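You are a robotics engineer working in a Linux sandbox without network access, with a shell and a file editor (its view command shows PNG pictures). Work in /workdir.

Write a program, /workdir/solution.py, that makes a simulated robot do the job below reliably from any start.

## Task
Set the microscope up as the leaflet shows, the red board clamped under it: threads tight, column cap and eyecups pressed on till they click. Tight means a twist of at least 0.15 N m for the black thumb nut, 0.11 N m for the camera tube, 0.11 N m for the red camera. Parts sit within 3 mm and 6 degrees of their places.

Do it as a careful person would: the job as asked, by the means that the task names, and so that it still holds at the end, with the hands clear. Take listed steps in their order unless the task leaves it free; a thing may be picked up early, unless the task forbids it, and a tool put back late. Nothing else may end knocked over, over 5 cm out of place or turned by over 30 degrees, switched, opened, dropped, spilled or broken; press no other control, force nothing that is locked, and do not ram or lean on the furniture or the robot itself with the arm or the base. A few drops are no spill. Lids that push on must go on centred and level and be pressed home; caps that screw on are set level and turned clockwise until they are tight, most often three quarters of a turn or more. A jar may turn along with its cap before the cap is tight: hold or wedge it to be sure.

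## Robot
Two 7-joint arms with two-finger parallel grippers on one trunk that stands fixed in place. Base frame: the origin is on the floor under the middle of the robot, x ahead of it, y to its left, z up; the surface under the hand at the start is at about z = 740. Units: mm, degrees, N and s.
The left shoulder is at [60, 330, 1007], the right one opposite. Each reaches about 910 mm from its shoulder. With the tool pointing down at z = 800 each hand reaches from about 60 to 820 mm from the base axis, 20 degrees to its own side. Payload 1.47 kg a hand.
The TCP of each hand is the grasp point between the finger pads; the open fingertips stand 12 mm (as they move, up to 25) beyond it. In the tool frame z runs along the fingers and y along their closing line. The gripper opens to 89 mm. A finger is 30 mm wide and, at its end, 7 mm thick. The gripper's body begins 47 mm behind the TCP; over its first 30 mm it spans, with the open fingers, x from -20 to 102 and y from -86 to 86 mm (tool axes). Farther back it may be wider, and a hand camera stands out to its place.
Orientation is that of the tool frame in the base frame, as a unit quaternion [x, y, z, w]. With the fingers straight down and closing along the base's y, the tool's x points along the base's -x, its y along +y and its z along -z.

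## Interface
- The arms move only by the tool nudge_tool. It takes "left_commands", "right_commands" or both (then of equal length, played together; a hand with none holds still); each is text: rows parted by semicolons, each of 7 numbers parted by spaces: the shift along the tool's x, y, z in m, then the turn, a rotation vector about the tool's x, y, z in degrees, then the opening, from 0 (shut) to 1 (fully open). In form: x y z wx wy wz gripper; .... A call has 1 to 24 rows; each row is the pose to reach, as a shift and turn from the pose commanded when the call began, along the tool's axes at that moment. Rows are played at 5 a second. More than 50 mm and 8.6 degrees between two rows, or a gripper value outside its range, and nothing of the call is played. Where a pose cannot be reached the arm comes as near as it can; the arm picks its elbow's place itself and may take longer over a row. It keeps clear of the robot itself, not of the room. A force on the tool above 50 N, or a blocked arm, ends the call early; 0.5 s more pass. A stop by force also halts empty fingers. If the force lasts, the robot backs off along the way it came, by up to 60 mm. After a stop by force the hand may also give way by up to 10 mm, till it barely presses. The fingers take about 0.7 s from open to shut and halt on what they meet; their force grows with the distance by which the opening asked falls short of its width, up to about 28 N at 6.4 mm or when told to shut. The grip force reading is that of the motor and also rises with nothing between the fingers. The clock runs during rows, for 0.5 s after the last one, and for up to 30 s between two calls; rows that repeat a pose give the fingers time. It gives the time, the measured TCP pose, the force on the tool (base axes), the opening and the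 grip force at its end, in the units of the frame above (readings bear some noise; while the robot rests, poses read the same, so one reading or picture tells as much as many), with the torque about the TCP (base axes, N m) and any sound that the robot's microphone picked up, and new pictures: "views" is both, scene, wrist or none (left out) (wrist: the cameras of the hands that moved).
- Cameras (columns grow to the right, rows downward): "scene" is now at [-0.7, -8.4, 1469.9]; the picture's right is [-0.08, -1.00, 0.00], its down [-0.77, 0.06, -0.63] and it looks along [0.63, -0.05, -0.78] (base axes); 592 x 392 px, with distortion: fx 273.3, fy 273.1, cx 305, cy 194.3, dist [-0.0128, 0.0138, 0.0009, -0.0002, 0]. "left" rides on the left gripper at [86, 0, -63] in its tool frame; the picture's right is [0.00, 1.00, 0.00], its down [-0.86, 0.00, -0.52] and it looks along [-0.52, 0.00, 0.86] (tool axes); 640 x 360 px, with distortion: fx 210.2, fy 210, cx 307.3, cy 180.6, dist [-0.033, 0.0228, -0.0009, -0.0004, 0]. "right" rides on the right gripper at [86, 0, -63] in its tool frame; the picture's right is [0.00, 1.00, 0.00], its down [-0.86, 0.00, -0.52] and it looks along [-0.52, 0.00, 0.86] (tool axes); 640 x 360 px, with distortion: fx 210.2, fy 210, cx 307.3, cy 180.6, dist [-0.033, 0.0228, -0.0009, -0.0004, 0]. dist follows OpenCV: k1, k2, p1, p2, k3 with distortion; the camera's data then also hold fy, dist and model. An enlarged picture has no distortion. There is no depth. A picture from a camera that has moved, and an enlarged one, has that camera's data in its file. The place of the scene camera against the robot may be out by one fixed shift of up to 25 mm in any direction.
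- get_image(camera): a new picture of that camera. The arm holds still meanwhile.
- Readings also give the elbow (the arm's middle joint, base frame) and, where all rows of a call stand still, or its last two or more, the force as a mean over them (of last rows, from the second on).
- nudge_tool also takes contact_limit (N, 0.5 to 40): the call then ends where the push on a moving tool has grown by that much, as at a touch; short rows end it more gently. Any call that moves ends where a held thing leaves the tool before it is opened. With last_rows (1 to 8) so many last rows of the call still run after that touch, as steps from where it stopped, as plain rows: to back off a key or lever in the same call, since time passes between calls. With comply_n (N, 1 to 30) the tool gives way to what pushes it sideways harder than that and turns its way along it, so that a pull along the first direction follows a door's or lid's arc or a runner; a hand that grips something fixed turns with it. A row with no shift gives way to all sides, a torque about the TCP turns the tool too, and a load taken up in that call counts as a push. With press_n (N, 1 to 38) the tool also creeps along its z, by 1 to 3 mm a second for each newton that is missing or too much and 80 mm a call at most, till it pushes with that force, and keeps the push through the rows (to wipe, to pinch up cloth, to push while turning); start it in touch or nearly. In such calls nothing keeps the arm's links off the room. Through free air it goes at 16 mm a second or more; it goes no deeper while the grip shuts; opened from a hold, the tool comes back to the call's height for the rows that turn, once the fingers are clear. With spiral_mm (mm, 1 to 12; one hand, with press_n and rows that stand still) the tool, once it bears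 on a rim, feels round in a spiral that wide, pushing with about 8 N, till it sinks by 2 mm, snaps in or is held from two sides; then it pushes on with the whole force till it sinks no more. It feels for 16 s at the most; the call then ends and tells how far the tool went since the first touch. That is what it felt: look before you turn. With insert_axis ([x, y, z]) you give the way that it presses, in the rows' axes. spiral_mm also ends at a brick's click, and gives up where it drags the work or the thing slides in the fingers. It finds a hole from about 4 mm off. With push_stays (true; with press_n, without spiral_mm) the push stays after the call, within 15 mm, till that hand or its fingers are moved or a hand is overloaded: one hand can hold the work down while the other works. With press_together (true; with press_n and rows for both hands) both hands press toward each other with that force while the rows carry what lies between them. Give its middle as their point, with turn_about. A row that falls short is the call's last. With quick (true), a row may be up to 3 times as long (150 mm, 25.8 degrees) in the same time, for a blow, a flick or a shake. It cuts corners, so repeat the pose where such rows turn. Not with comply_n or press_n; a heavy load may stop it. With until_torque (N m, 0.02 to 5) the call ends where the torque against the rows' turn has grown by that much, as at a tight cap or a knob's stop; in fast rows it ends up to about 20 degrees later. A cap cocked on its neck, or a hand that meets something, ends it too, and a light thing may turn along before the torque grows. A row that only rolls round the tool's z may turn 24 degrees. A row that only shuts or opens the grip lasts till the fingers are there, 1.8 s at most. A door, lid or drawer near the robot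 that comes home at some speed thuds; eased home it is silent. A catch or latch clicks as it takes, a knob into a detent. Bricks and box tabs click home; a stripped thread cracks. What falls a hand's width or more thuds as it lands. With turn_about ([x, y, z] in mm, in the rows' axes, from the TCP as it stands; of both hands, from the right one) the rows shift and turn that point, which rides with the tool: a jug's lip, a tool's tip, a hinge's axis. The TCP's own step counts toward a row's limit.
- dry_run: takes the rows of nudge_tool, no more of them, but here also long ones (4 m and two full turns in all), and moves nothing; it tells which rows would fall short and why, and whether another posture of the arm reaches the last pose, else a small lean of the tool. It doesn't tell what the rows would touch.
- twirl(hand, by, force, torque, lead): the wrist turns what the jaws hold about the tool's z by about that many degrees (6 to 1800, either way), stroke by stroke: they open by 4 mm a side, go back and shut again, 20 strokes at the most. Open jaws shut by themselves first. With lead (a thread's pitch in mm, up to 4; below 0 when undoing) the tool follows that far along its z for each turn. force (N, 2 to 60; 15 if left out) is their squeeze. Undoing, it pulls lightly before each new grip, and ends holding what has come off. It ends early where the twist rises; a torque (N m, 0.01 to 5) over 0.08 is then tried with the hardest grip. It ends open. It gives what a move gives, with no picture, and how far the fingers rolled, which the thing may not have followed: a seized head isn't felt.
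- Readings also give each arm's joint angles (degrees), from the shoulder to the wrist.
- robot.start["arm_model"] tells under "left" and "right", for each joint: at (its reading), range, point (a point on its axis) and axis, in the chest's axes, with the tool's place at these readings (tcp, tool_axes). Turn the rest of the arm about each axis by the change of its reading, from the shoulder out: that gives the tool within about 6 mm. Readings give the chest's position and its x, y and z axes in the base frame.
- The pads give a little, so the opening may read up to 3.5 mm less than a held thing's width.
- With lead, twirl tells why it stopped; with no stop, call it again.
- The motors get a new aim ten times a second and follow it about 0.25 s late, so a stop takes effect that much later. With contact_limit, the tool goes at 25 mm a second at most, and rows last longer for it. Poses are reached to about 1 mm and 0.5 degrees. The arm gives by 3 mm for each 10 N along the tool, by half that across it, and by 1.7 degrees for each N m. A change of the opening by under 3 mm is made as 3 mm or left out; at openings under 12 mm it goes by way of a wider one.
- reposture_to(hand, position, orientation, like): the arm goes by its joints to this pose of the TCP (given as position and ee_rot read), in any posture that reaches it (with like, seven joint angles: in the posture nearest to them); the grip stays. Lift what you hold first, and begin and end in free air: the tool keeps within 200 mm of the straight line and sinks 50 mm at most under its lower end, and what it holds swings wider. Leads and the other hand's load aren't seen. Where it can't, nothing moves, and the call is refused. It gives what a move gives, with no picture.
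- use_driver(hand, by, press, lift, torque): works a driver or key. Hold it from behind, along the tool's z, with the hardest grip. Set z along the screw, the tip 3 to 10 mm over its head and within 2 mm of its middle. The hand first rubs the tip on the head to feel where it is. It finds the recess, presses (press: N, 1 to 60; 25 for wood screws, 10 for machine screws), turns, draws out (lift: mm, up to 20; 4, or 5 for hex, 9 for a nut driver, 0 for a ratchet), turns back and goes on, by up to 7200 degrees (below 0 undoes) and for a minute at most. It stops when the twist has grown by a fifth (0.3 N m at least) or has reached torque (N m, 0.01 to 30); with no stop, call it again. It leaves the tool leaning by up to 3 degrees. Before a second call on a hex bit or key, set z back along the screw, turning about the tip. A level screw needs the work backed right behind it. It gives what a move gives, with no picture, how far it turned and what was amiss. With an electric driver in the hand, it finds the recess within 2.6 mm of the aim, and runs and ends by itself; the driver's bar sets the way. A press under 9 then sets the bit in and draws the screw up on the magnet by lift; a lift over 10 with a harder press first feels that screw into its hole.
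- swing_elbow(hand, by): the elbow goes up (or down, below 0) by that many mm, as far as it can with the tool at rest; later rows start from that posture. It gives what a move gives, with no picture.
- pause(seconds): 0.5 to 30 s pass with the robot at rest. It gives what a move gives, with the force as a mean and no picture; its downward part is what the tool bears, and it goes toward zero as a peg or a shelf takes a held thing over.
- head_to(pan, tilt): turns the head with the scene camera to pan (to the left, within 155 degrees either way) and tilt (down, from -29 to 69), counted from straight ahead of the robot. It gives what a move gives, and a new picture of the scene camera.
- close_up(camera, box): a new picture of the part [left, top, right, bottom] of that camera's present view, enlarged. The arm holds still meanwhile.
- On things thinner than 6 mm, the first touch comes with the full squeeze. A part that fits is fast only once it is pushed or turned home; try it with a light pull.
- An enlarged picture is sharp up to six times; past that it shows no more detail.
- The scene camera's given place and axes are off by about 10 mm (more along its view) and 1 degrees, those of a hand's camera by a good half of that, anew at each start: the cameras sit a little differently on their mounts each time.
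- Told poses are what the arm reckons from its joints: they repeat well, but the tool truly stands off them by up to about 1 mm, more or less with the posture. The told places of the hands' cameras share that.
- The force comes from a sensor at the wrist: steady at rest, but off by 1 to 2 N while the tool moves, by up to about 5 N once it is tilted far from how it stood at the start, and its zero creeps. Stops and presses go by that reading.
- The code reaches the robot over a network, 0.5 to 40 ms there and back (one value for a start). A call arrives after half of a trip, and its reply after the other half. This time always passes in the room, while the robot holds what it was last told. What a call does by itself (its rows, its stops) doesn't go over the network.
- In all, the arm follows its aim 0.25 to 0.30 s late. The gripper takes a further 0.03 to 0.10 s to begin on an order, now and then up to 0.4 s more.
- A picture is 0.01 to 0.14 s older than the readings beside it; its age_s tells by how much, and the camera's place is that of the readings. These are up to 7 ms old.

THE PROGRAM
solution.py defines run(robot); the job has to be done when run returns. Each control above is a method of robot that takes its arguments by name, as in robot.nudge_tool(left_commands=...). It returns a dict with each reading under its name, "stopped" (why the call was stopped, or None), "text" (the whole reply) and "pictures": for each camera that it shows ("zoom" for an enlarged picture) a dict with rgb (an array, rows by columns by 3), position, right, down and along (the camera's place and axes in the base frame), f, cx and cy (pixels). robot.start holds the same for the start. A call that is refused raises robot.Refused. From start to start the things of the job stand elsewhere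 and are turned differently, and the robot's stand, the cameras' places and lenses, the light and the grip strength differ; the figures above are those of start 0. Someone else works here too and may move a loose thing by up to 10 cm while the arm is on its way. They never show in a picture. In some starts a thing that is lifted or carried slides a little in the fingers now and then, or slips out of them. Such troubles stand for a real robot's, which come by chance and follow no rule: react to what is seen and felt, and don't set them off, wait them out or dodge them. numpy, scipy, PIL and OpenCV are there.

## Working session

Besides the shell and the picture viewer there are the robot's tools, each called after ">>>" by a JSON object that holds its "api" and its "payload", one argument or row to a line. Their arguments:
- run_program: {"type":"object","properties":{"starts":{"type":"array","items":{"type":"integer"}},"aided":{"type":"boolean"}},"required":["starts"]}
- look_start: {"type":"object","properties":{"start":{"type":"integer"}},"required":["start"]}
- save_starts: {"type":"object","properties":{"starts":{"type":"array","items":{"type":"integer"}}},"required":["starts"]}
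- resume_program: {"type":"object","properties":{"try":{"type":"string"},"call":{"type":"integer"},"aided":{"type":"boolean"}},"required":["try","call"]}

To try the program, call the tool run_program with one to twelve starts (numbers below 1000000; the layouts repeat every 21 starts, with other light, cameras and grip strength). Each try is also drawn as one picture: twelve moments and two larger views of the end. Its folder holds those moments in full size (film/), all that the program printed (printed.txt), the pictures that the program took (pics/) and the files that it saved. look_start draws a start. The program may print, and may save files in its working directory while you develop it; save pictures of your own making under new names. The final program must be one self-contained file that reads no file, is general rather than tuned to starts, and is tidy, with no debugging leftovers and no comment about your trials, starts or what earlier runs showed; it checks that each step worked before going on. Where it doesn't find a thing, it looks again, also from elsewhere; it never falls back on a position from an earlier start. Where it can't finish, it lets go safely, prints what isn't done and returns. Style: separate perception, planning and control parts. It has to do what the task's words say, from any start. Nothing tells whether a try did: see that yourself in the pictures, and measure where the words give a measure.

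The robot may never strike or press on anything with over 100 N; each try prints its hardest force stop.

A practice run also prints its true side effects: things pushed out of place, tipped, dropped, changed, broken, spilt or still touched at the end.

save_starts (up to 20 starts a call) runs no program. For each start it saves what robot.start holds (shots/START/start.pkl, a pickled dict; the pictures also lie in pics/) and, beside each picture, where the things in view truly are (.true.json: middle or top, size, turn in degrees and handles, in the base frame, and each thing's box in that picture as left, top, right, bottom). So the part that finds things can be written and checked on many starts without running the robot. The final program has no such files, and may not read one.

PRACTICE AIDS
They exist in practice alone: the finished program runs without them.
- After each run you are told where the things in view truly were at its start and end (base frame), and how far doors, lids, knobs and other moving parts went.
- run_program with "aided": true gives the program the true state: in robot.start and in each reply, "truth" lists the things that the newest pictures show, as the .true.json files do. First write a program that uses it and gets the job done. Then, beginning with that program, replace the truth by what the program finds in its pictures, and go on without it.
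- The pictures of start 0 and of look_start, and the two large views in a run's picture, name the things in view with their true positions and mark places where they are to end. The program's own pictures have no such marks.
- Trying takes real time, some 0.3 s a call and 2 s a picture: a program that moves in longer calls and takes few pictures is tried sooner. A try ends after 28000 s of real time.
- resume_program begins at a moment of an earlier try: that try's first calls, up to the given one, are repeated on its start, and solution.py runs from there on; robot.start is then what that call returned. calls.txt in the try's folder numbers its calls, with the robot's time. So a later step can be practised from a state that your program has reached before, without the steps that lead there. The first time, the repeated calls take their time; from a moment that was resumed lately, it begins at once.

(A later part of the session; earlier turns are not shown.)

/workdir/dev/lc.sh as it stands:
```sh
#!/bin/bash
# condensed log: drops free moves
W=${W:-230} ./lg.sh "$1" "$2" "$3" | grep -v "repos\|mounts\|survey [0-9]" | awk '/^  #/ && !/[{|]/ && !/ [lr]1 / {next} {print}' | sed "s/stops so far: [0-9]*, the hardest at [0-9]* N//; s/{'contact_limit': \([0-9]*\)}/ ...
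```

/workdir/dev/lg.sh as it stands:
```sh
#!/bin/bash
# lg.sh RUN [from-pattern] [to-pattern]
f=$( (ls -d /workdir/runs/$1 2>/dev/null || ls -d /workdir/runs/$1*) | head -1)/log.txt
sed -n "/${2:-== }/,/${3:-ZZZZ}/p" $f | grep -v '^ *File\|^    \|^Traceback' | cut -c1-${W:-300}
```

```bash
cd /workdir/dev; sed -n '1,29p;76,360p' ../src/70_job.py
```

```text
# =====================================================================================
# Control: the job
# =====================================================================================

SURVEY_BOX, FINGER_BOXES = (125, 0, 489, 205), ((70, 195, 300, 324), (315, 195, 545, 324))


class Job:
    def __init__(self, robot):
        arms, chest = robot.start['arm_model'], robot.start['chest position']
        limbs = [Limb(name, Joints(arms[name], chest)) for name in ('left', 'right')]
        self.hands, self.scene = {limb.name: Hand(robot, limb) for limb in limbs}, Scene()
        self.planner = Planner(limbs, self.scene)
        self.leg, self.surveys, self.doubts = None, 0, {}

    # ----- looking

    def go_home(self, hand):
        """Brings an empty hand home: round the things if it can, else upward and then by its joints."""
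        if gap(hand.frame, hand.limb.home)[0] > 20:
            for _ in range(4):
                with suppress(Trouble):
                    hand.travel(hand.limb.home, self.scene.things)
                    break
                hand.glide(moved(hand.aim, 40 * Z), stride=10, contact_limit=15)
            hand.unwind()

            for hand in self.hands.values():
                self.go_home(hand)

    def locate(self, hand, view, mouth, parent):
        """Fits the microscope, and the parent on it, to a close view and to a wide one round the mouth of a seat."""
        views = [view, hand.view_of(square(mouth, 130))]
        if not self.scene.refit_stand(views):
            raise Trouble('the microscope is not where it was')
        if parent != 'base':
            things = [self.scene.placed[name] for name in family(parent) if name in self.scene.placed]
            self.scene.refit_placed(things, views, (0.8, 0.3))

    def sight(self, hand, points=()):
        """Looks how the held thing sits in the fingers; gives the view, which also shows the points."""
        thing = hand.load
        view = hand.view_of(np.vstack([surroundings(thing, 6), *points]))
        thing.frame = view.tool @ hand.held
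        if not self.scene.refit_held(thing, view) and thing.kind.soft:
            raise Slip('it is not in the fingers')
        hand.held = inverse(view.tool) @ thing.frame
        return view

    def check(self, hand, thing, step):
        """Looks, if need be from two places, whether the thing sits on its seat."""
        parent, eye, errors = self.scene.placed[step.parent], None, []
        felt = level_with(inverse(parent.frame) @ thing.frame, step.seat)
        for play in ((1.5, 0.8), (3, 2.5)):
            views = [hand.view_of(surroundings(thing, 15))] if eye is None else self.look_at(thing, [hand.limb], eye)
            for view in views:
                self.locate(hand, view, thing.frame, step.parent)
                seat, thing.frame, eye = parent.frame @ step.seat, parent.frame @ felt, view.eye
                if step.twist:
                    seat = seat @ turn(Z, heading(thing.frame[:3, 0] @ seat[:3, :3]))
                support = self.scene.refit_placed([thing], views, play)
                heed_mark(thing, self.scene.evidence(views, self.scene.others(thing)))
                distance, angle = thing.kind.apart(thing.frame, seat)
                across = thing.kind.apart(level_with(thing.frame, seat), seat)[0]
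                if support > Guess.FAIR:
                    errors.append(max(distance / 5, angle / 6, across / 2.7 if step.drop else 0))
                    if np.mean(errors) < 1:
                        return
        raise Trouble('it does not sit in its place')

    # ----- handling

    def approach(self, plan, step):
        """Brings a hand close over a thing, looking at it on the way; gives the leg that is to follow."""
        leg, last, views = None, None, []
        for _ in range(5):
            leg = leg or plan(step)
            if leg is None:
                self.clear_hands()
                self.inspect(step)
                leg = plan(step)
            if leg is None:
                self.planner.dare()
                leg = plan(step)
            if leg is None:
                raise NoLeg('it is not found, or no hand can take it')
            if last and last.limb is not leg.limb:
                self.go_home(self.hands[last.limb.name])
            hand, thing, views = self.hands[leg.limb.name], leg.thing, views[-1:] * bool(last and last.thing is leg.thing)
            hand.opening, last = WIDEST if leg.pick.station.standoff > 120 else leg.pick.opening, leg
            hand.travel(leg.pick.hover, self.scene.things)
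            for back in (None, 65):
                if back:
                    hand.opening = leg.pick.opening
                    hand.glide(leg.pick.tool @ shift(z=-back))
                views.append(hand.view_of(surroundings(thing, 6 if back else 20)))
                if not self.scene.refit(thing, views) and not leg.in_place:
                    self.scene.things.remove(thing)
                    raise Trouble('it is not where it was')
                frame = thing.kind.nearest(thing.frame, leg.pick.frame)
                near = np.less(gap(frame, leg.pick.frame), (15, 30)).all()
                visit = near and self.planner.rechecked(leg, replace(leg.pick, frame=frame))
                leg = visit and replace(leg, pick=visit)
                if not leg:
                    break
            else:
                return leg
        raise Trouble('no grasp holds up to a close look')

    def grip(self, hand, leg):
        visit, thing = leg.pick, leg.thing
        hand.opening, near = visit.opening, visit.tool @ shift(z=-4)
        hand.glide(visit.tool @ shift(z=-35))
        deepest = visit.tool @ shift(z=leg.grasp.grope)
        hand.play(hand.steps(hand.aim, near, 4) + hand.steps(near, deepest, 1.2), contact_limit=6)
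        if carry(inverse(visit.tool), hand.frame[:3, 3])[2] < -3:
            hand.limb.shunned.append(visit.tool)
            raise Trouble('the fingers met something')
        hand.set_opening(0.76 * leg.grasp.width if thing.kind.soft else 0)
        if not thing.kind.soft and abs(hand.width - leg.grasp.width) > 5:
            hand.limb.shunned.append(visit.tool)
            raise Trouble('the fingers did not get hold of it')
        off = twist_of(inverse(hand.frame) @ visit.tool) * (1, 0, 1, 0, 1, 0)
        hand.load, hand.held = thing, frame_of(off) @ inverse(leg.grasp.tool)

    def lift(self, hand, visit):
        if not hand.glide(visit.lifted, stride=5, contact_limit=18):
            hand.glide(visit.tool, stride=5, contact_limit=18)
            hand.load = None
            raise Trouble('it does not come free')

    def release(self, hand, visit):
        hand.set_opening(visit.opening)
        hand.glide(hand.aim @ shift(z=-min(visit.station.standoff, 100)), stride=15)

    def put_down(self, hand, visit):
        thing = hand.load
        hand.travel(visit.lifted, self.scene.things)
        self.sight(hand)
        lower(hand, visit.frame @ inverse(hand.held), unit(visit.station.way_out), 8, 7)
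        thing.frame = visit.rest
        self.release(hand, visit)

    def seat(self, hand, leg):
        """Brings the held thing onto its seat, as far as it goes without force; gives the force on the free tool."""
        visit, step = leg.put, leg.put.station.step
        parent = self.scene.placed[step.parent]
        place = inverse(parent.frame) @ visit.frame
        hand.travel(visit.lifted, self.scene.things)
        for _ in range(3):
            known, mouth = parent.frame, parent.frame @ place @ shift(z=step.guided)
            self.locate(hand, self.sight(hand, square(mouth, 20)), mouth, step.parent)
            if step.blind and gap(known, parent.frame)[0] < 7:
                parent.frame = blend(known, parent.frame, 0.35)
            frame, grasp, free = parent.frame @ place, replace(leg.grasp, tool=inverse(hand.held)), hand.force
            slid = np.greater(gap(grasp.tool, leg.grasp.tool), (4 + grasp.grope, 5)).any()
            if slid and not self.planner.rechecked(replace(leg, grasp=grasp), replace(visit, frame=frame)):
                raise Trouble('it has slid too far in the fingers')
            target, axis = frame @ grasp.tool, frame[:3, 2]
            if insert(hand, target, axis, step, free) and hand.width > grasp.width - 5:
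                return free
            hand.glide(moved(hand.aim, axis * (step.guided + 25 - (hand.aim - target)[:3, 3] @ axis)), stride=8)
        raise Trouble('it does not go in')

    def seat_of(self, step):
        return self.scene.placed[step.parent].frame @ step.seat

    def install(self, hand, leg):
        """Seats the held thing and makes it fast; where that is in doubt, tries once more before it goes on."""
        thing, visit, step = leg.thing, leg.put, leg.put.station.step
        hand.clicked, doubt = False, None
        free = hand.force if leg.in_place else self.seat(hand, leg)
        if step.press:
            hand.push(-visit.frame[:3, 2], 8, 5)
        if step.twist:
            screwing = Screwing(hand, step, replace(visit, frame=self.seat_of(step)), free)
            if not (screwing.tighten() if step.mate in (None, *self.scene.placed) else screwing.snug()):
                doubt = 'it is not felt to be tight'
        else:
            hand.relax(free)
            if step.drop:
                hand.bear(free - 4 * visit.frame[:3, 2])
        self.release(hand, visit)
        for _ in range(2 * bool(step.press)):
            if not hand.clicked:
                self.press_home(hand, thing, step)
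        if step.press and not hand.clicked:
            doubt = 'no click was heard'
        again = self.doubts.pop(step.name, None)
        if doubt:
            self.doubts[step.name] = doubt
        if doubt and step.twist and not again:
            raise Trouble(doubt)
        if doubt or not (step.twist or step.press):
            self.check(hand, thing, step)
        seat = self.seat_of(step)
        thing.frame = level_with(thing.kind.nearest(thing.frame, seat), seat)
        self.scene.placed[step.name] = thing

    def press_home(self, hand, thing, step):
        """Presses along the thing's axis, slanting toward the microscope's middle plane so as not to twist it."""
        seat, base = self.seat_of(step), self.scene.placed['base'].frame
        thing.frame = level_with(thing.frame, seat)
        target = self.planner.pressing_frame(hand.limb, thing, step.press, hand.frame)
        if target is None:
            raise Trouble('there is no room to press it')
        hand.opening = step.press
        hand.travel(moved(target, 30 * seat[:3, 2]), self.scene.things)
        press(hand, target, seat[:3, 2], unit(seat[:3, 2] + base[:3, 1] * (inverse(base) @ seat)[1, 3] / 150))
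        hand.opening = 60
        hand.glide(hand.aim @ shift(z=-30))

    def move(self, plan, step):
        """Does the leg that the plan gives, and brings the hand home."""
        self.leg = leg = self.approach(plan, step)
        hand = self.hands[leg.limb.name]
        try:
            self.grip(hand, leg)
            if not leg.in_place:
                self.lift(hand, leg.pick)
            if leg.put.station.step:
                self.install(hand, leg)
            else:
                self.put_down(hand, leg.put)
        except Slip:
            self.lose(hand, leg)
            raise
        self.go_home(hand)

    # ----- troubles

    def lose(self, hand, leg):
        """Forgets where a thing that has slipped is, unless it can only have gone down its guide."""
        thing, step, hand.load = leg.thing, leg.put.station.step, None
        if not self.planner.is_guided(thing, step):
            self.scene.things = self.scene.others(thing)
        elif not step.twist:
            thing.frame = leg.put.rest

    def clear(self, hand):
        """Puts back what the hand holds, and brings it home."""
        for _ in range(3):
            try:
                if hand.load and not self.planner.is_guided(hand.load, self.leg.put.station.step, True):
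                    self.put_down(hand, self.leg.pick)
                elif gap(hand.frame, hand.limb.home)[0] > 20:
                    hand.set_opening(hand.width + 9)
                    hand.glide(hand.aim @ shift(z=-50), stride=10, contact_limit=15)
                return self.go_home(hand)
            except Slip:
                self.lose(hand, self.leg)
            except Trouble:
                hand.glide(moved(hand.aim, 40 * Z), stride=10, contact_limit=15)

    def clear_hands(self):
        for hand in self.hands.values():
            self.clear(hand)

    def persist(self, action, step, tries):
        """Tries an action for a step; after each trouble clears the hands and looks over the table anew."""
        for left in reversed(range(tries)):
            try:
                return action(step)
            except Trouble as trouble:
                print(f'{step.name}: {trouble}')
                self.clear_hands()
                if not left:
                    raise
                views, _ = self.survey_views()
                self.scene.refit_stand(views)
                self.scene.find_loose(self.wanted() + [KINDS[step.kind]] * isinstance(trouble, NoLeg), views)

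    # ----- the steps

    def fetch_early(self, step):
        if self.planner.early_leg(step):
            self.move(self.planner.early_leg, step)

    def set_up(self, step):
        for _ in range(6):
            if step.name not in self.scene.placed:
                self.move(self.planner.next_leg, step)
        if step.name not in self.scene.placed:
            raise Trouble('it does not get to its seat')

    def do(self, step):
        urgent = self.planner.open_steps()[1:] if step.kind == 'arm' else []
        for _ in range(2):
            urgent = [later for later in urgent if self.planner.is_urgent(later)]
            for later in urgent[::-1]:
                with suppress(Trouble):
                    self.persist(self.fetch_early, later, 3)
            urgent = [later for later in urgent if not self.scene.sighted & set(self.planner.things_for(later)[:1])]
        self.persist(self.set_up, step, 8)
        self.planner.start_afresh()
        for snug in (other for other in STEPS if other.mate == step.name):
            del self.scene.placed[snug.name]
            self.do(snug)


def run(robot):
    job = Job(robot)
    try:
        job.first_survey()
        for step in STEPS:
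            job.do(step)
    except Trouble as trouble:
        print(f'Stopped: {trouble}.')
    undone = [step.name for step in job.planner.open_steps()] + [f'{name} ({doubt})' for name, doubt in job.doubts.items()]
    print('Not done: ' + '; '.join(undone) if undone else 'The microscope is set up.')
```

```bash
cd /workdir/dev; export OMP_NUM_THREADS=1 OPENBLAS_NUM_THREADS=1; python3 p4.py 029_start47 sleeve 169 | cut -c1-250; grep "survey" ../runs/029_start47/log.txt | cut -c1-520 | sed -n '1p;4,5p'; head -c 2500 p6.py; echo; head -c 1800 p5.py
```

```text
sleeve [813.6  281.14 759.  ] tilt 89.99999719670865 near [('zoom', array([783., 372., 780.]))]
  route sleeve 2 stations; holds at source 0 goal 342
  ->inf None visits 0 left at source 0 0s
  route sleeve 62 stations; holds at source 0 goal 342
  ->inf None visits 0 left at source 0 0s
 survey 240s True 24 leaflet(966 -237 870) t0; tray(518 -240 748) t0; rest(748 456 750) t0; nest(566 281 751) t0; board(552 -145 755) t0; sleeve(893 304 795) t0; nut(443 -359 750) t45; holder(726 -347 758) t0; cap(417 -309 748) t0; nut(845 -25 747) t0; eyecup(439 -20 747) t0; zoom(710 327 794) t0; tube(804 31 754) t90; eyecup(677 -423 747) t0; arm(826 485 777) t9; lamp(726 -269 786) t0; clamp(553 -293 757) t0; clamp(552 -226 757) t0; camera(595 -460 762) t0; head(539 270 790) t0; eyepiece(411 344 764) t0; eyepiece(
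 survey 4s True 24 leaflet(966 -237 870) t0; tray(518 -240 748) t0; rest(748 456 750) t0; nest(566 281 751) t0; cap(417 -309 748) t0; eyecup(439 -20 747) t0; zoom(710 327 794) t0; tube(804 31 754) t90; eyecup(677 -423 747) t0; arm(826 485 777) t9; lamp(726 -269 786) t0; camera(595 -460 762) t0; head(539 270 790) t0; eyepiece(411 344 764) t0; lamp(664 -180 786) t0; eyepiece(449 455 764) t0; sleeve(784 288 759) t90 shot 147
 survey 18s False 24 leaflet(966 -237 870) t0; tray(518 -240 748) t0; rest(748 456 750) t0; nest(566 281 751) t0; cap(417 -309 748) t0; eyecup(439 -20 747) t0; tube(804 31 754) t90; eyecup(677 -423 747) t0; arm(826 485 777) t9; lamp(726 -269 786) t0; camera(595 -460 762) t0; head(539 270 790) t0; eyepiece(411 344 764) t0; lamp(664 -180 786) t0; sleeve(814 281 759) t90; zoom(783 372 780) t81; eyepiece(449 455 764) t0 shot 169
"""p6.py KIND: which rests are linked by one grasp, on a bare table (geometry only: table, self, lean <= 62)"""
from p4 import *
for name in sys.argv[1:]:
    k=KINDS[name]; G=grasps_of(k); R=k.rests; ok=np.zeros((len(R),len(G)),bool); ln=np.full(ok.shape,99.)
    for i,rest in enumerate(R):
        fr=np.array([shift(z=TABLE)@rest@s for s in k.turns]+([shift(z=TABLE)@rest@pose(k.shape.centre)@turn(X,180)@pose(-k.shape.centre)@s for s in k.turns] if 0 else []))
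        for j,g in enumerate(G):
            T=fr@g.tool; L=np.degrees(np.arccos(-T[:,2,2].clip(-1,1))); T=T[L<63]; L=L[L<63]
            if not len(T): continue
            h=np.minimum(headroom(spread_balls(T,outer_balls(g.width))),headroom(spread_balls(T,outer_balls(min(g.width+7,WIDEST)))))>1.2
            if h.any() and suits(k,g,round(min(g.width+7,WIDEST),1)): ok[i,j]=True; ln[i,j]=L[h].min()
    print(name,len(G),'grasps')
    for i,rest in enumerate(R):
        print('  %d tilt %3.0f up %s n=%3d |'%(i,angle_between(rest[:3,2],Z),rest[2,:3].round(1),ok[i].sum()),' '.join('%d:%d/l%d'%(j,(ok[i]&ok[j]).sum(),np.maximum(ln[i],ln[j]).min()) for j in range(len(R)) if j!=i and (ok[i]&ok[j]).any()))

"""p5.py RUN N [kinds]: can a thing dropped at random in each of its rests be brought to its seat?"""
from p4 import *
r=sys.argv[1]; N=int(sys.argv[2]); only=sys.argv[3:]; rng=np.random.default_rng(1)
for st in STEPS:
    if st.name.startswith('right') or only and st.kind not in only: continue
    k=KINDS[st.kind]
    for rest in k.rests:
        out=[]; t0=time.time()
        for n in range(N):
            sc,P,_=world(r,'holder')
            for e in STEPS[:STEPS.index(st)]:
                t=P.things_for(e)[0]; t.frame=sc.placed[e.parent].frame@e.seat; sc.placed[e.name]=t
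            th=P.things_for(st)[0]; sc.things=[t for t in sc.things if t is th or t.kind is not k or t in sc.placed.values()]
            while True:
                th.frame=shift(rng.uniform(440,780),rng.uniform(-400,400),TABLE)@turn(Z,rng.uniform(0,360))@rest
                if clearance(shape_balls(k.shape,th.frame)[None],sc.others(th),30)[0]>8: break
            at=th.centre[:2].round().astype(int); res='LOOP'; leans=[]
            for j in range(7):
                l=P.next_leg(st) or P.dare() or P.next_leg(st)
                if not l: res='NO@%d(%d,%d)'%(j,*at); break
                l.thing.frame=l.put.rest; leans.append(l.lean)
                if l.put.station.step: res='%d/l%d'%(j+1,max(leans)); break
            out.append(res)
        print(k.name,'tilt %.0f'%angle_between(rest[:3,2],Z),'up',rest[2,:3].round(1),' '.join(out),'%.0fs'%(time.time()-t0),flush=True)
```

View /workdir/runs/029_start47/film.png

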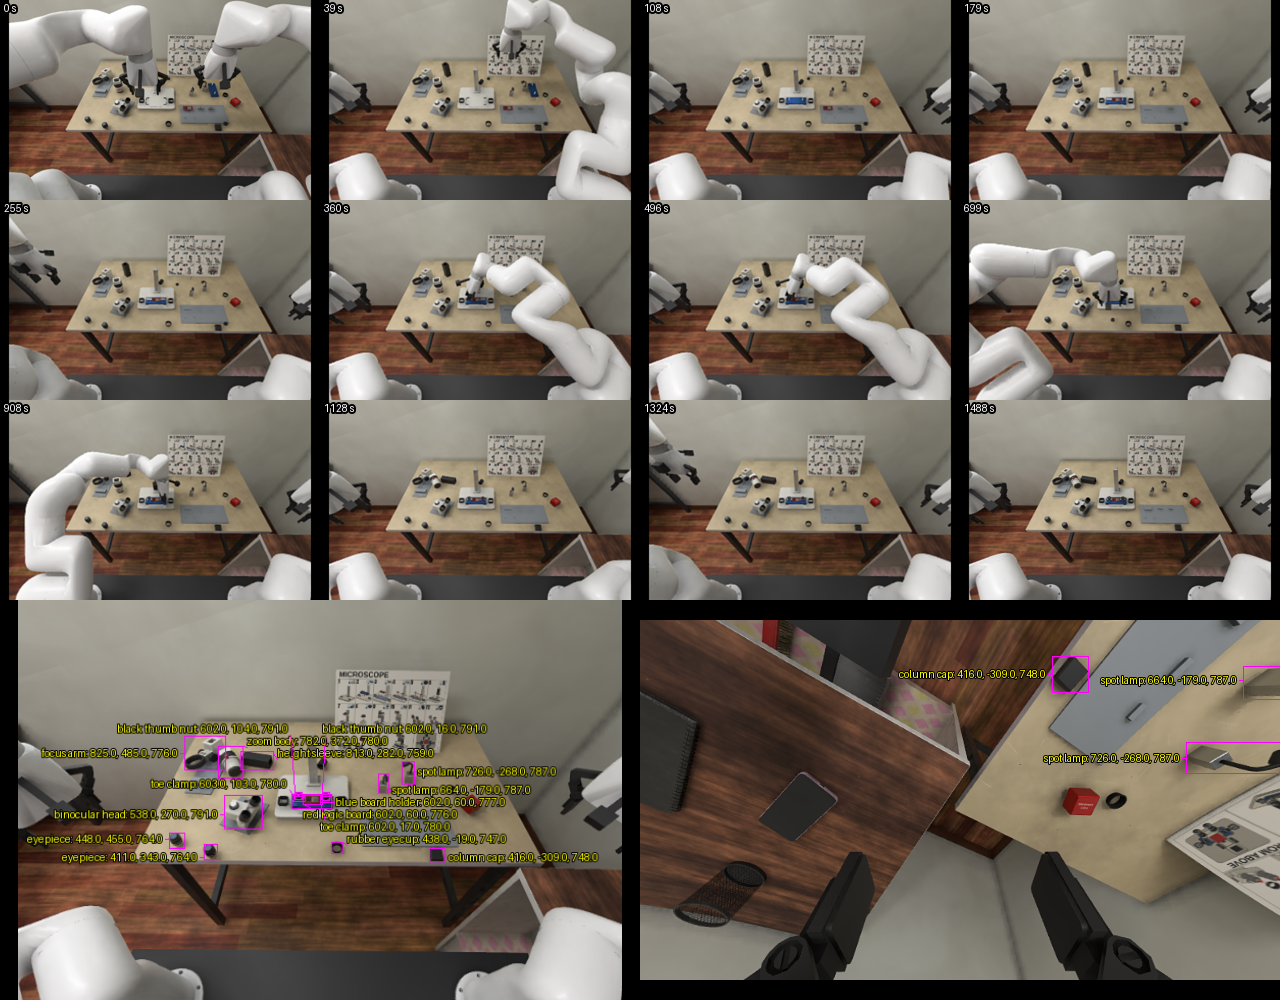

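```bash
cd /workdir/dev; W=200 ./lc.sh 029_start55 "== right eyecup" "== tube" | cut -c1-200 | head -70; echo; W=200 ./lc.sh 029_start42 "== right eyecup" "== tube" | cut -c1-200 | head -24
```

```text
== right eyecup  call 720  real 2122s
 plan 1.3s eyecup right w35 g0/0.0 (604,-333,740 l0 r193 o49)>(539,30,1048 l30 r211 o42)
 refit eyecup True (605.2 -330.7 747.0) tilt 0.0 d (0.6 2.5 -0.0) a0.0 q(0.85 0.31 0.46 0.39 0.80) s166
 refit eyecup True (604.8 -331.4 747.0) tilt 0.0 d (-0.4 -0.7 -0.0) a0.0 q(0.65 0.84) s167
  #726 t1436 r12 p(604.9 -330.9 767.5) F(-0.3 -0.1 -0.1) T(0.01 -0.02 0.00) w48.8 g0 c6 
  #727 t1437 r1 p(604.9 -331.0 767.6) F(-0.3 0.1 0.1) T(-0.03 -0.05 0.00) w27.6 g1  
  #728 t1439 r9 p(604.8 -331.5 807.4) F(-0.3 -0.3 0.0) T(0.05 -0.02 -0.02) w26.8 g0 c18 
 held False (0.0 0.0 0.0 0.0 -0.0 -0.0) q(0.08 0.08) s168
 !! TROUBLE it is not in the fingers
  #731 t1444 r1 p(511.1 29.3 1100.1) F(-0.1 0.1 0.0) T(-0.01 0.00 -0.02) w35.6 g0  
  #732 t1447 r5 p(485.3 30.0 1144.0) F(0.2 -0.4 -0.2) T(0.05 0.03 0.02) w35.6 g0 c15 
 stand True base (601.4 60.4 739.9 -0.0 -0.0 -0.1) q(0.50) s180
 plan 1.7s eyecup right w35 g0/0.0 (603,-332,740 l0 r193 o49)>(539,28,1047 l30 r211 o42)
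 refit eyecup True (605.2 -329.2 747.0) tilt 0.0 d (1.6 2.8 -0.0) a0.0 q(0.86 0.34 0.45 0.41 0.77) s193
 refit eyecup True (604.9 -329.9 747.0) tilt 0.0 d (-0.3 -0.6 -0.0) a0.0 q(0.67 0.82) s194
  #768 t1505 r12 p(604.9 -329.2 767.7) F(0.0 -0.1 -0.2) T(0.00 0.01 -0.01) w48.8 g0 c6 
  #769 t1506 r1 p(604.8 -329.0 767.3) F(-0.5 -0.4 1.6) T(0.05 0.02 -0.02) w28.0 g1  
  #770 t1509 r8 p(604.9 -329.9 806.5) F(-0.4 -0.4 -0.3) T(0.05 -0.05 -0.01) w26.8 g0 c18 
 held False (0.0 -0.0 0.0 0.0 -0.0 0.0) q(0.08 0.09) s195
 !! TROUBLE it is not in the fingers
  #773 t1514 r1 p(511.1 29.7 1097.9) F(-0.2 -0.4 0.1) T(0.05 -0.01 0.02) w36.0 g0  
  #774 t1516 r5 p(486.7 29.2 1142.0) F(-0.2 0.0 0.3) T(0.00 0.01 -0.01) w36.0 g0 c15 
 stand True base (601.6 60.5 739.8 -0.0 -0.0 -0.2) q(0.48) s207
 plan 1.1s eyecup right w35 g0/0.0 (604,-332,740 l0 r191 o49)>(539,29,1047 l30 r211 o42)
 refit eyecup True (605.1 -329.2 747.0) tilt 0.0 d (0.7 3.1 -0.0) a0.0 q(0.85 0.32 0.44 0.43 0.85) s220
 refit eyecup True (604.6 -329.9 747.0) tilt 0.0 d (-0.5 -0.7 0.0) a0.0 q(0.64 0.88) s221
  #810 t1572 r12 p(604.7 -330.1 767.8) F(-0.5 -0.1 0.0) T(0.01 -0.07 -0.01) w49.6 g0 c6 
  #811 t1573 r1 p(604.7 -330.3 768.1) F(-0.5 0.2 0.6) T(0.03 -0.09 -0.01) w27.2 g1  
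  #812 t1575 r8 p(604.9 -330.3 807.3) F(-0.2 -0.3 -0.2) T(0.03 -0.01 -0.01) w27.2 g1 c18 
 held True (-0.6 0.1 0.6 -0.0 0.5 0.0) q(0.31 0.33) s222
 stand True base (600.8 65.2 739.9 -0.0 -0.0 0.1) q(0.47) s224
 placed eyepiece (-1.3 -0.2 0.2 -0.5 -0.0 0.1) q(0.52) s225
  #816 t1584 r4 p(518.5 34.7 1082.3) F(-0.4 -0.2 -0.2) T(0.02 -0.06 0.01) w34.4 g21 c8 
  #817 t1587 r13 p(524.1 33.8 1073.8) F(-0.9 -0.4 0.4) T(-0.01 -0.07 -0.01) w34.4 g21 c5 row12 TOUCH
 lower left 1.0
 insert True (-0.1 -0.4 1.1)
  #818 t1588 r5 p(525.0 33.7 1074.1) F(-5.3 -2.5 5.0) T(-0.04 -0.11 -0.03) w34.4 g22 {'press_n': 8} 
  #820 t1591 r1 p(524.6 33.4 1074.1) F(-0.2 -0.2 -0.3) T(0.03 -0.05 0.01) w42.4 g0  
  #822 t1594 r1 p(503.9 34.0 1106.7) F(-0.3 -0.5 -0.2) T(0.06 -0.04 0.03) w25.6 g0  
  #823 t1595 r4 p(512.3 33.8 1093.7) F(-0.5 -0.1 -0.4) T(0.01 -0.08 0.01) w25.6 g0 c8 
  #824 t1598 r13 p(518.2 33.4 1083.7) F(-0.9 -0.4 0.3) T(0.02 -0.06 0.01) w25.6 g0 c5 row11 TOUCH
 lower left 2.1
== tube  call 833  real 2349s

== right eyecup  call 667  real 1954s
 plan 0.8s eyecup right w35 g0/0.0 (577,-616,740 l0 r237 o49)>(539,-122,1048 l30 r196 o42)
 refit eyecup True (578.6 -616.9 747.0) tilt 0.0 d (1.2 -0.2 -0.0) a0.0 q(0.91 0.38 0.47 0.46 0.87) s143
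 refit eyecup True (578.5 -617.0 747.0) tilt 0.0 d (-0.0 -0.1 -0.0) a0.0 q(0.89 0.88) s144
  #673 t1314 r1 p(578.1 -616.9 802.3) F(-0.2 -0.3 -0.3) T(0.03 -0.05 0.01) w48.8 g0  
  #674 t1318 r12 p(578.4 -617.4 767.4) F(-0.2 0.0 -0.2) T(-0.03 -0.04 0.01) w48.8 g0 c6 
  #675 t1318 r1 p(578.6 -617.5 767.9) F(-0.2 0.0 0.7) T(-0.02 -0.04 0.01) w24.8 g2  
  #676 t1321 r9 p(578.1 -616.8 807.8) F(-0.5 -0.2 -0.2) T(0.01 -0.08 0.00) w27.6 g0 c18 
 held False (0.0 0.0 0.0 0.0 -0.0 0.0) q(0.09 0.10) s145
 !! TROUBLE it is not in the fingers
  #679 t1328 r1 p(509.6 -121.2 1098.5) F(0.2 0.9 1.4) T(-0.12 0.13 -0.07) w36.8 g0  
  #680 t1331 r6 p(484.6 -120.9 1141.9) F(0.3 0.7 1.2) T(-0.11 0.13 -0.06) w36.8 g0 c15 
 stand True base (601.2 -90.3 739.7 0.0 0.0 -0.0) q(0.45) s155
 plan 0.9s eyecup right w35 g0/0.0 (575,-617,740 l0 r221 o49)>(537,-121,1048 l30 r197 o42)
 refit eyecup True (576.8 -617.6 747.0) tilt 0.0 d (0.8 0.1 -0.0) a0.0 q(0.89 0.37 0.48 0.44 0.88) s166
 refit eyecup True (576.7 -617.5 747.0) tilt 0.0 d (-0.0 0.1 -0.0) a0.0 q(0.87 0.84) s167
  #718 t1414 r1 p(576.5 -617.0 803.3) F(-0.3 0.4 -0.2) T(-0.09 -0.06 0.01) w48.8 g0  
  #719 t1416 r12 p(577.1 -617.2 767.6) F(-0.5 0.3 -0.1) T(-0.07 -0.09 0.00) w48.8 g0 c6 
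  #720 t1418 r1 p(577.1 -617.1 767.8) F(-0.3 0.2 -0.1) T(-0.06 -0.07 0.00) w25.5 g2  
  #721 t1420 r8 p(576.7 -617.8 808.1) F(-0.2 0.4 -0.3) T(-0.07 -0.05 0.00) w25.5 g2 c18 
 held True (-1.1 -0.0 0.3 0.0 0.6 -0.0) q(0.30 0.35) s168
 stand True base (602.7 -90.0 740.1 0.0 -0.0 -0.5) q(0.44) s170
 placed eyepiece (-0.5 -0.1 0.0 -0.1 0.4 0.0) q(0.52) s171
  #725 t1428 r5 p(520.6 -119.3 1082.6) F(-0.1 0.7 1.4) T(-0.10 0.08 -0.05) w35.2 g28 c8 
```

```bash
cd /workdir/dev; sed -n 76,300p ../src/60_control.py
```

```text
                return False
        return True

    @staticmethod
    def steps(start, end, stride, swing=SWING):
        distance, angle = gap(start, end)
        count = int(max(distance / stride, angle / swing)) + 1
        return [blend(start, end, (k + 1) / count) for k in range(count)]

    def glide(self, target, stride=30.0, **options):
        done = self.play(self.steps(self.aim, target, stride), **options)
        return self.glide(target, stride, **options) if 'left the tool' in self.text else done

    def travel(self, target, bodies):
        """Takes the tool, with what it holds, to the target round the bodies."""
        balls = hand_balls(round(max(self.opening, self.width)), 12)
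        if self.load:
            balls = np.vstack([balls, shape_balls(self.load.shape, self.held)])
        bodies = [body for body in bodies if body is not self.load]
        states = find_way(self.limb, self.aim, target, balls, bodies, bool(self.load))
        if states is None:
            raise Trouble('there is no free way')
        frames = self.limb.along(states, 30 if self.load else 40, self.SWING)
        for part in np.array_split(frames, 3 if angle_between(target[:3, 2], -Z) > 40 else 1):
            if not self.play(part):
                self.limb.shunned.append(target)
                raise Trouble('the arm did not get there')
            if self.elbow[2] < self.limb.shoulder[2]:
                with suppress(self.robot.Refused):
                    self.read(self.robot.swing_elbow(hand=self.name, by=80))

    def take_posture(self, frame, angles):
        """Goes to the frame by the joints, so that they end near these angles; tells whether it could."""
        with suppress(self.robot.Refused):
            self.read(self.robot.reposture_to(
                hand=self.name, position=frame[:3, 3].tolist(), like=angles.tolist(),
                orientation=Rotation.from_matrix(frame[:3, :3]).as_quat().tolist()))
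            self.aim = self.frame
            return True
        return False

    def unwind(self):
        """Brings the joints home, the elbow up and out; a wrist that has flipped over goes first, bit by bit."""
        joints = self.limb.joints
        if not self.take_posture(self.limb.home, joints.HOME) and self.angles[5] < 0:
            for angles in np.linspace(self.angles, np.r_[self.angles[:4], joints.HOME[4:]], 9)[1:]:
                self.take_posture(joints.links(angles)[0], angles)
            self.take_posture(self.limb.home, joints.HOME)

    def set_opening(self, opening):
        self.opening, self.load = float(np.clip(opening, 0, WIDEST)), None
        self.play([self.aim], loaded=True)

    def push(self, direction, newtons, rows, **options):
        """Creeps along the direction till the tool pushes with this force."""
        self.play([self.aim] * rows, press_n=newtons, insert_axis=(direction @ self.aim[:3, :3]).tolist(), **options)

    def bend(self, free):
        """How far the arm is bent by the force that has come on top of the free one."""
        return self.aim[:3, :3] @ (self.GIVE * ((self.force - free) @ self.aim[:3, :3]))

    def bear(self, force):
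        """Moves by as much as the arm has to bend for the force on the tool to become this."""
        self.play([moved(self.aim, self.bend(force))] * 3, loaded=True)

    def relax(self, free):
        """Gives way till the tool no longer pushes."""
        for _ in range(3):
            if np.linalg.norm(self.force - free) > 4:
                self.bear(free)
        self.aim = self.frame

    def moment_about(self, frame):
        """The torque (N m) on the tool about the frame's z."""
        return (self.torque + np.cross(self.frame[:3, 3] - frame[:3, 3], self.force) / 1000) @ frame[:3, 2]

    def view(self, box):
        picture = self.robot.close_up(camera=self.name, box=[int(round(side)) for side in box])['pictures']['zoom']
        self.camera.align(picture, self.frame)
        return View(picture, self.camera, self.width)

    def view_of(self, points):
        return self.view(self.camera.box_round(carry(inverse(self.frame), points)))


# =====================================================================================
# Control: moves that go by feel
# =====================================================================================

def lower(hand, target, axis, guided, beyond=3.5):
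    """Lowers the tool along the axis till it bears, slowly where it may touch; gives its height over the target."""
    heights = sorted({*np.arange(guided + 3, guided - 4, -1.2), *np.linspace(guided - 4, 3, 8 * (guided > 12)),
                      *np.arange(min(3, guided - 4), -beyond, -1.0)}, reverse=True)
    if hand.glide(moved(target, axis * (guided + 5)), stride=5, contact_limit=8):
        hand.play([moved(target, axis * height) for height in heights], contact_limit=5)
    return (hand.frame - target)[:3, 3] @ axis


def insert(hand, target, axis, step, free):
    """Takes the held thing down its guide, feeling round where it sticks; tells whether it got as far as it can go."""
    def astray():
        return gap(level_with(hand.frame, pose(target[:3, 3]) @ aligned(pose(), axis)), target)[0] > 4.5

    enough = 3.5 if not (step.twist or step.press) else min(step.guided + 2, 9.5)
    left = lower(hand, target, axis, step.guided, 3.5 if step.drop else 5)
    for _ in range(4 * (step.guided > 3)):
        if not enough - 1 < left < step.guided + 3.5 or astray():
            break
        bend = hand.bend(free)
        hand.glide(moved(hand.aim, bend - axis * (bend @ axis)))
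        hand.push(-axis, 10, 3, spiral_mm=4)
        hand.relax(free)
        before, left = left, (hand.frame - target)[:3, 3] @ axis
        if left > before - 1.5:
            break
    return left < enough and not astray()


def press(hand, target, axis, line):
    """Sets the fingertips down along the axis and presses against the line, harder and harder, till something clicks."""
    free = hand.force
    lower(hand, target, axis, 9)
    for newtons in (10, 15, 20, 24, 28, 32, 35, 38, 40, 41, 42, 42):
        if not hand.clicked and gap(hand.frame, target)[0] < 11:
            hand.bear(free + newtons * line)
    hand.relax(free)
    hand.glide(moved(target, 30 * axis), stride=10)


class Screwing:
    """Runs a held thing down its thread stroke by stroke, and tightens it in small turns."""

    NUDGE, SLACK, DRAG = 3.0, 0.06, 0.12
    SNUG, RISE = 0.04, 0.004

    def __init__(self, hand, step, visit, free):
        self.hand, self.step, self.visit, self.free = hand, step, visit, free
        self.thing, self.tool, self.width = hand.load, inverse(hand.held), hand.width
        self.start, self.angle = hand.aim @ hand.held, 0.0
        self.idles, self.twists = [], [0.0] * 3

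    def turn_to(self, angle, pace=8.2, **options):
        angles = np.linspace(self.angle, angle, int(abs(angle - self.angle) / pace) + 2)[1:]
        done = self.hand.play([self.start @ turn(Z, -each) @ self.tool for each in angles], loaded=True, **options)
        self.angle = angle if done else -twist_of(inverse(self.start) @ self.hand.aim @ inverse(self.tool))[5]
        return done

    def centre(self):
        """Shifts the axis to where the fingers feel it."""
        across = self.hand.bend(self.free) @ self.start[:3, :3] * (1, 1, 0)
        self.start = self.start @ pose(0.7 * across.clip(-1, 1))

    def engage(self):
        """Makes the first stroke slowly and under a light push, so that the thread takes."""
        hand, axis = self.hand, self.visit.frame[:3, 2]
        for _ in range(3):
            if abs((hand.force - self.free) @ axis - 3.5) > 1.5:
                hand.bear(self.free + 4 * axis)
        self.start = hand.aim @ hand.held
        self.turn_to(STROKE, 4, until_torque=0.15)

    def regrip(self):
        """Goes back for another stroke, noting what the sensor reads with open fingers at both its ends."""
        hand = self.hand
        hand.set_opening(self.visit.opening)
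        if self.angle < STROKE - 20:
            self.turn_to(STROKE)
        at_end, height = hand.moment_about(self.start), carry(inverse(self.visit.frame), self.start[:3, 3])[2]
        self.start = self.start @ shift(z=-self.step.lead * STROKE / 360 * (height > -1.5))
        self.turn_to(0)
        self.idles.append((hand.moment_about(self.start), at_end))
        self.free = hand.force
        hand.set_opening(0)
        if hand.width < self.width - 4:
            raise Slip('it is no longer on its thread')
        self.centre()

    def feel(self):
        """The twist (N m) with which the thing resists, as the median of the last readings."""
        idle = np.interp(self.angle, (0, STROKE), np.mean(self.idles[-5:], axis=0))
        self.twists.append(self.hand.moment_about(self.start) - idle)
        return np.median(self.twists[-3:])

    def run(self, enough):
        """Turns till the twist is more than enough, or stays level as the fingers slip; gives that twist."""
        strokes = int(360 / STROKE * (self.step.guided / self.step.lead + 2))
        self.engage()
        careful = 6 * (self.angle < STROKE)
        self.regrip()
        for _ in range(strokes + 400):
            if self.angle > STROKE - 1:
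                if len(self.idles) > strokes:
                    break
                self.regrip()
            if careful:
                self.turn_to(min(self.angle + self.NUDGE, STROKE))
            elif not self.turn_to(STROKE, until_torque=0.1):
                careful = 6
            twist = self.feel()
            self.thing.frame = self.start @ turn(Z, -self.angle)
            if twist > enough:
                return twist
            if np.sum(np.greater(self.twists[-30:], self.DRAG)) >= 24:
                return np.median(self.twists[-15:])
            careful = 5 if twist > self.SLACK or self.twists[-1] > 1.5 * self.SLACK else max(careful - 1, 0)
            if not careful:
                self.centre()
        return 0.0

    def tighten(self):
        twist = self.run(1.5 * self.step.twist)
        print(f'{self.step.name}: turned with {twist:.2f} N m')
        return twist > self.step.twist

    def snug(self):
        """Turns till the thing bears, and back till it only just does; tells whether it came to bear."""
        twist = self.run(0.07)
        self.turn_to(self.angle - np.clip((twist - self.SNUG) / self.RISE, 0, 25))
        return twist > self.SNUG
```

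```bash
cd /workdir/runs; for d in 02[3-9]_*; do awk -v d=$d '/^== /{on=($3=="eyecup")} on&&/contact_limit.: 6/{st=1;next} st==1{match($0,/w[0-9.]+ g[0-9]+/); a=substr($0,RSTART,RLENGTH); st=2; next} st==2{match($0,/w[0-9.]+ g[0-9]+/); b=substr($0,RSTART,RLENGTH); st=3;next} st==3&&/^ held/{print substr(d,1,3) substr(d,10), a, "|", b, $2; st=0}' $d/log.txt; done | sort -k5 | awk '{printf "%s;  ", $0} NR%4==0{print ""}'; echo; grep -n "soft" ../src/*.py | cut -c1-170
```

```text
02514  | w58.0 g0 True;  0240 w25.2 g2 | w25.2 g1 True;  02946 w25.2 g2 | w25.2 g1 True;  0242 w25.2 g2 | w25.2 g2 True;  
02510 w25.5 g2 | w25.2 g2 True;  0245 w25.3 g2 | w25.3 g2 True;  02942 w25.5 g2 | w25.5 g2 True;  02823 w26.0 g1 | w26.0 g1 True;  
02617 w26.5 g1 | w26.5 g0 True;  02416 w27.2 g0 | w26.8 g0 False;  02955 w27.6 g1 | w26.8 g0 False;  02955 w28.0 g1 | w26.8 g0 False;  
02412 w27.2 g1 | w26.9 g1 True;  02839 w26.9 g2 | w26.9 g1 True;  0245 w26.9 g1 | w27.1 g1 False;  0253 w27.1 g1 | w27.1 g1 True;  
02945 w27.1 g1 | w27.1 g1 True;  02412 w27.2 g1 | w27.2 g1 True;  02414 w27.2 g1 | w27.2 g1 True;  02416 w27.6 g0 | w27.2 g1 True;  
0242 w27.2 g1 | w27.2 g1 True;  02839 w27.2 g1 | w27.2 g1 True;  02943 w27.2 g1 | w27.2 g1 True;  02943 w27.2 g1 | w27.2 g1 True;  
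02948 w27.2 g1 | w27.2 g1 True;  02951 w27.2 g1 | w27.2 g1 True;  02951 w27.2 g2 | w27.2 g1 True;  02952 w27.2 g1 | w27.2 g1 True;  
02952 w27.2 g1 | w27.2 g1 True;  02955 w27.2 g1 | w27.2 g1 True;  0241 w27.2 g1 | w27.2 g2 True;  02416 w27.6 g1 | w27.2 g2 True;  
02829 w27.2 g2 | w27.2 g2 True;  02955 w27.6 g2 | w27.2 g2 True;  02840 w27.3 g1 | w27.3 g0 True;  0240 w27.3 g1 | w27.3 g1 True;  
02410 w27.3 g1 | w27.3 g1 True;  02410 w27.3 g1 | w27.3 g1 True;  0256 w27.6 g2 | w27.3 g1 True;  02823 w27.3 g1 | w27.3 g1 True;  
02834 w27.3 g1 | w27.3 g1 True;  02834 w27.6 g1 | w27.3 g1 True;  02838 w27.7 g1 | w27.3 g1 True;  02840 w27.3 g1 | w27.3 g1 True;  
02946 w27.3 g2 | w27.3 g1 True;  02949 w27.5 g1 | w27.3 g1 True;  02958 w27.3 g2 | w27.3 g1 True;  0244 w27.4 g1 | w27.4 g1 True;  
0244 w27.4 g1 | w27.4 g2 True;  02512 w27.5 g1 | w27.5 g1 False;  02414 w27.5 g1 | w27.5 g1 True;  02832 w27.5 g2 | w27.5 g1 True;  
02948 w27.5 g1 | w27.5 g1 True;  02832 w27.5 g1 | w27.5 g2 True;  02949 w27.5 g2 | w27.5 g2 True;  02942 w24.8 g2 | w27.6 g0 False;  
0241 w27.6 g1 | w27.6 g0 True;  0251 w27.6 g1 | w27.6 g1 True;  02829 w27.6 g1 | w27.6 g1 True;  02945 w27.6 g0 | w27.6 g1 True;  
02942 w27.6 g1 | w27.6 g2 True;  02838 w27.7 g1 | w27.7 g1 True;  02958 w27.7 g1 | w27.7 g1 True;  0257 w34.4 g19 | w34.4 g19 True;  
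0253 w34.7 g19 | w34.7 g20 True;  0256 w34.4 g24 | w34.7 g24 True;  0257 w34.8 g22 | w34.8 g22 True;  02514 w35.6 g22 | w35.6 g22 True;  
0256 w35.6 g28 | w35.6 g27 True;  
../src/20_parts.py:107:    soft: bool = False
../src/20_parts.py:199:    Kind('eyecup', EYECUP, Kind.ROUND, soft=True),
../src/45_scene.py:129:        for scale, slide in stages[:2 if thing.kind.soft else None]:
../src/70_job.py:93:        if not self.scene.refit_held(thing, view) and thing.kind.soft:
../src/70_job.py:167:        hand.set_opening(0.76 * leg.grasp.width if thing.kind.soft else 0)
../src/70_job.py:168:        if not thing.kind.soft and abs(hand.width - leg.grasp.width) > 5:
```

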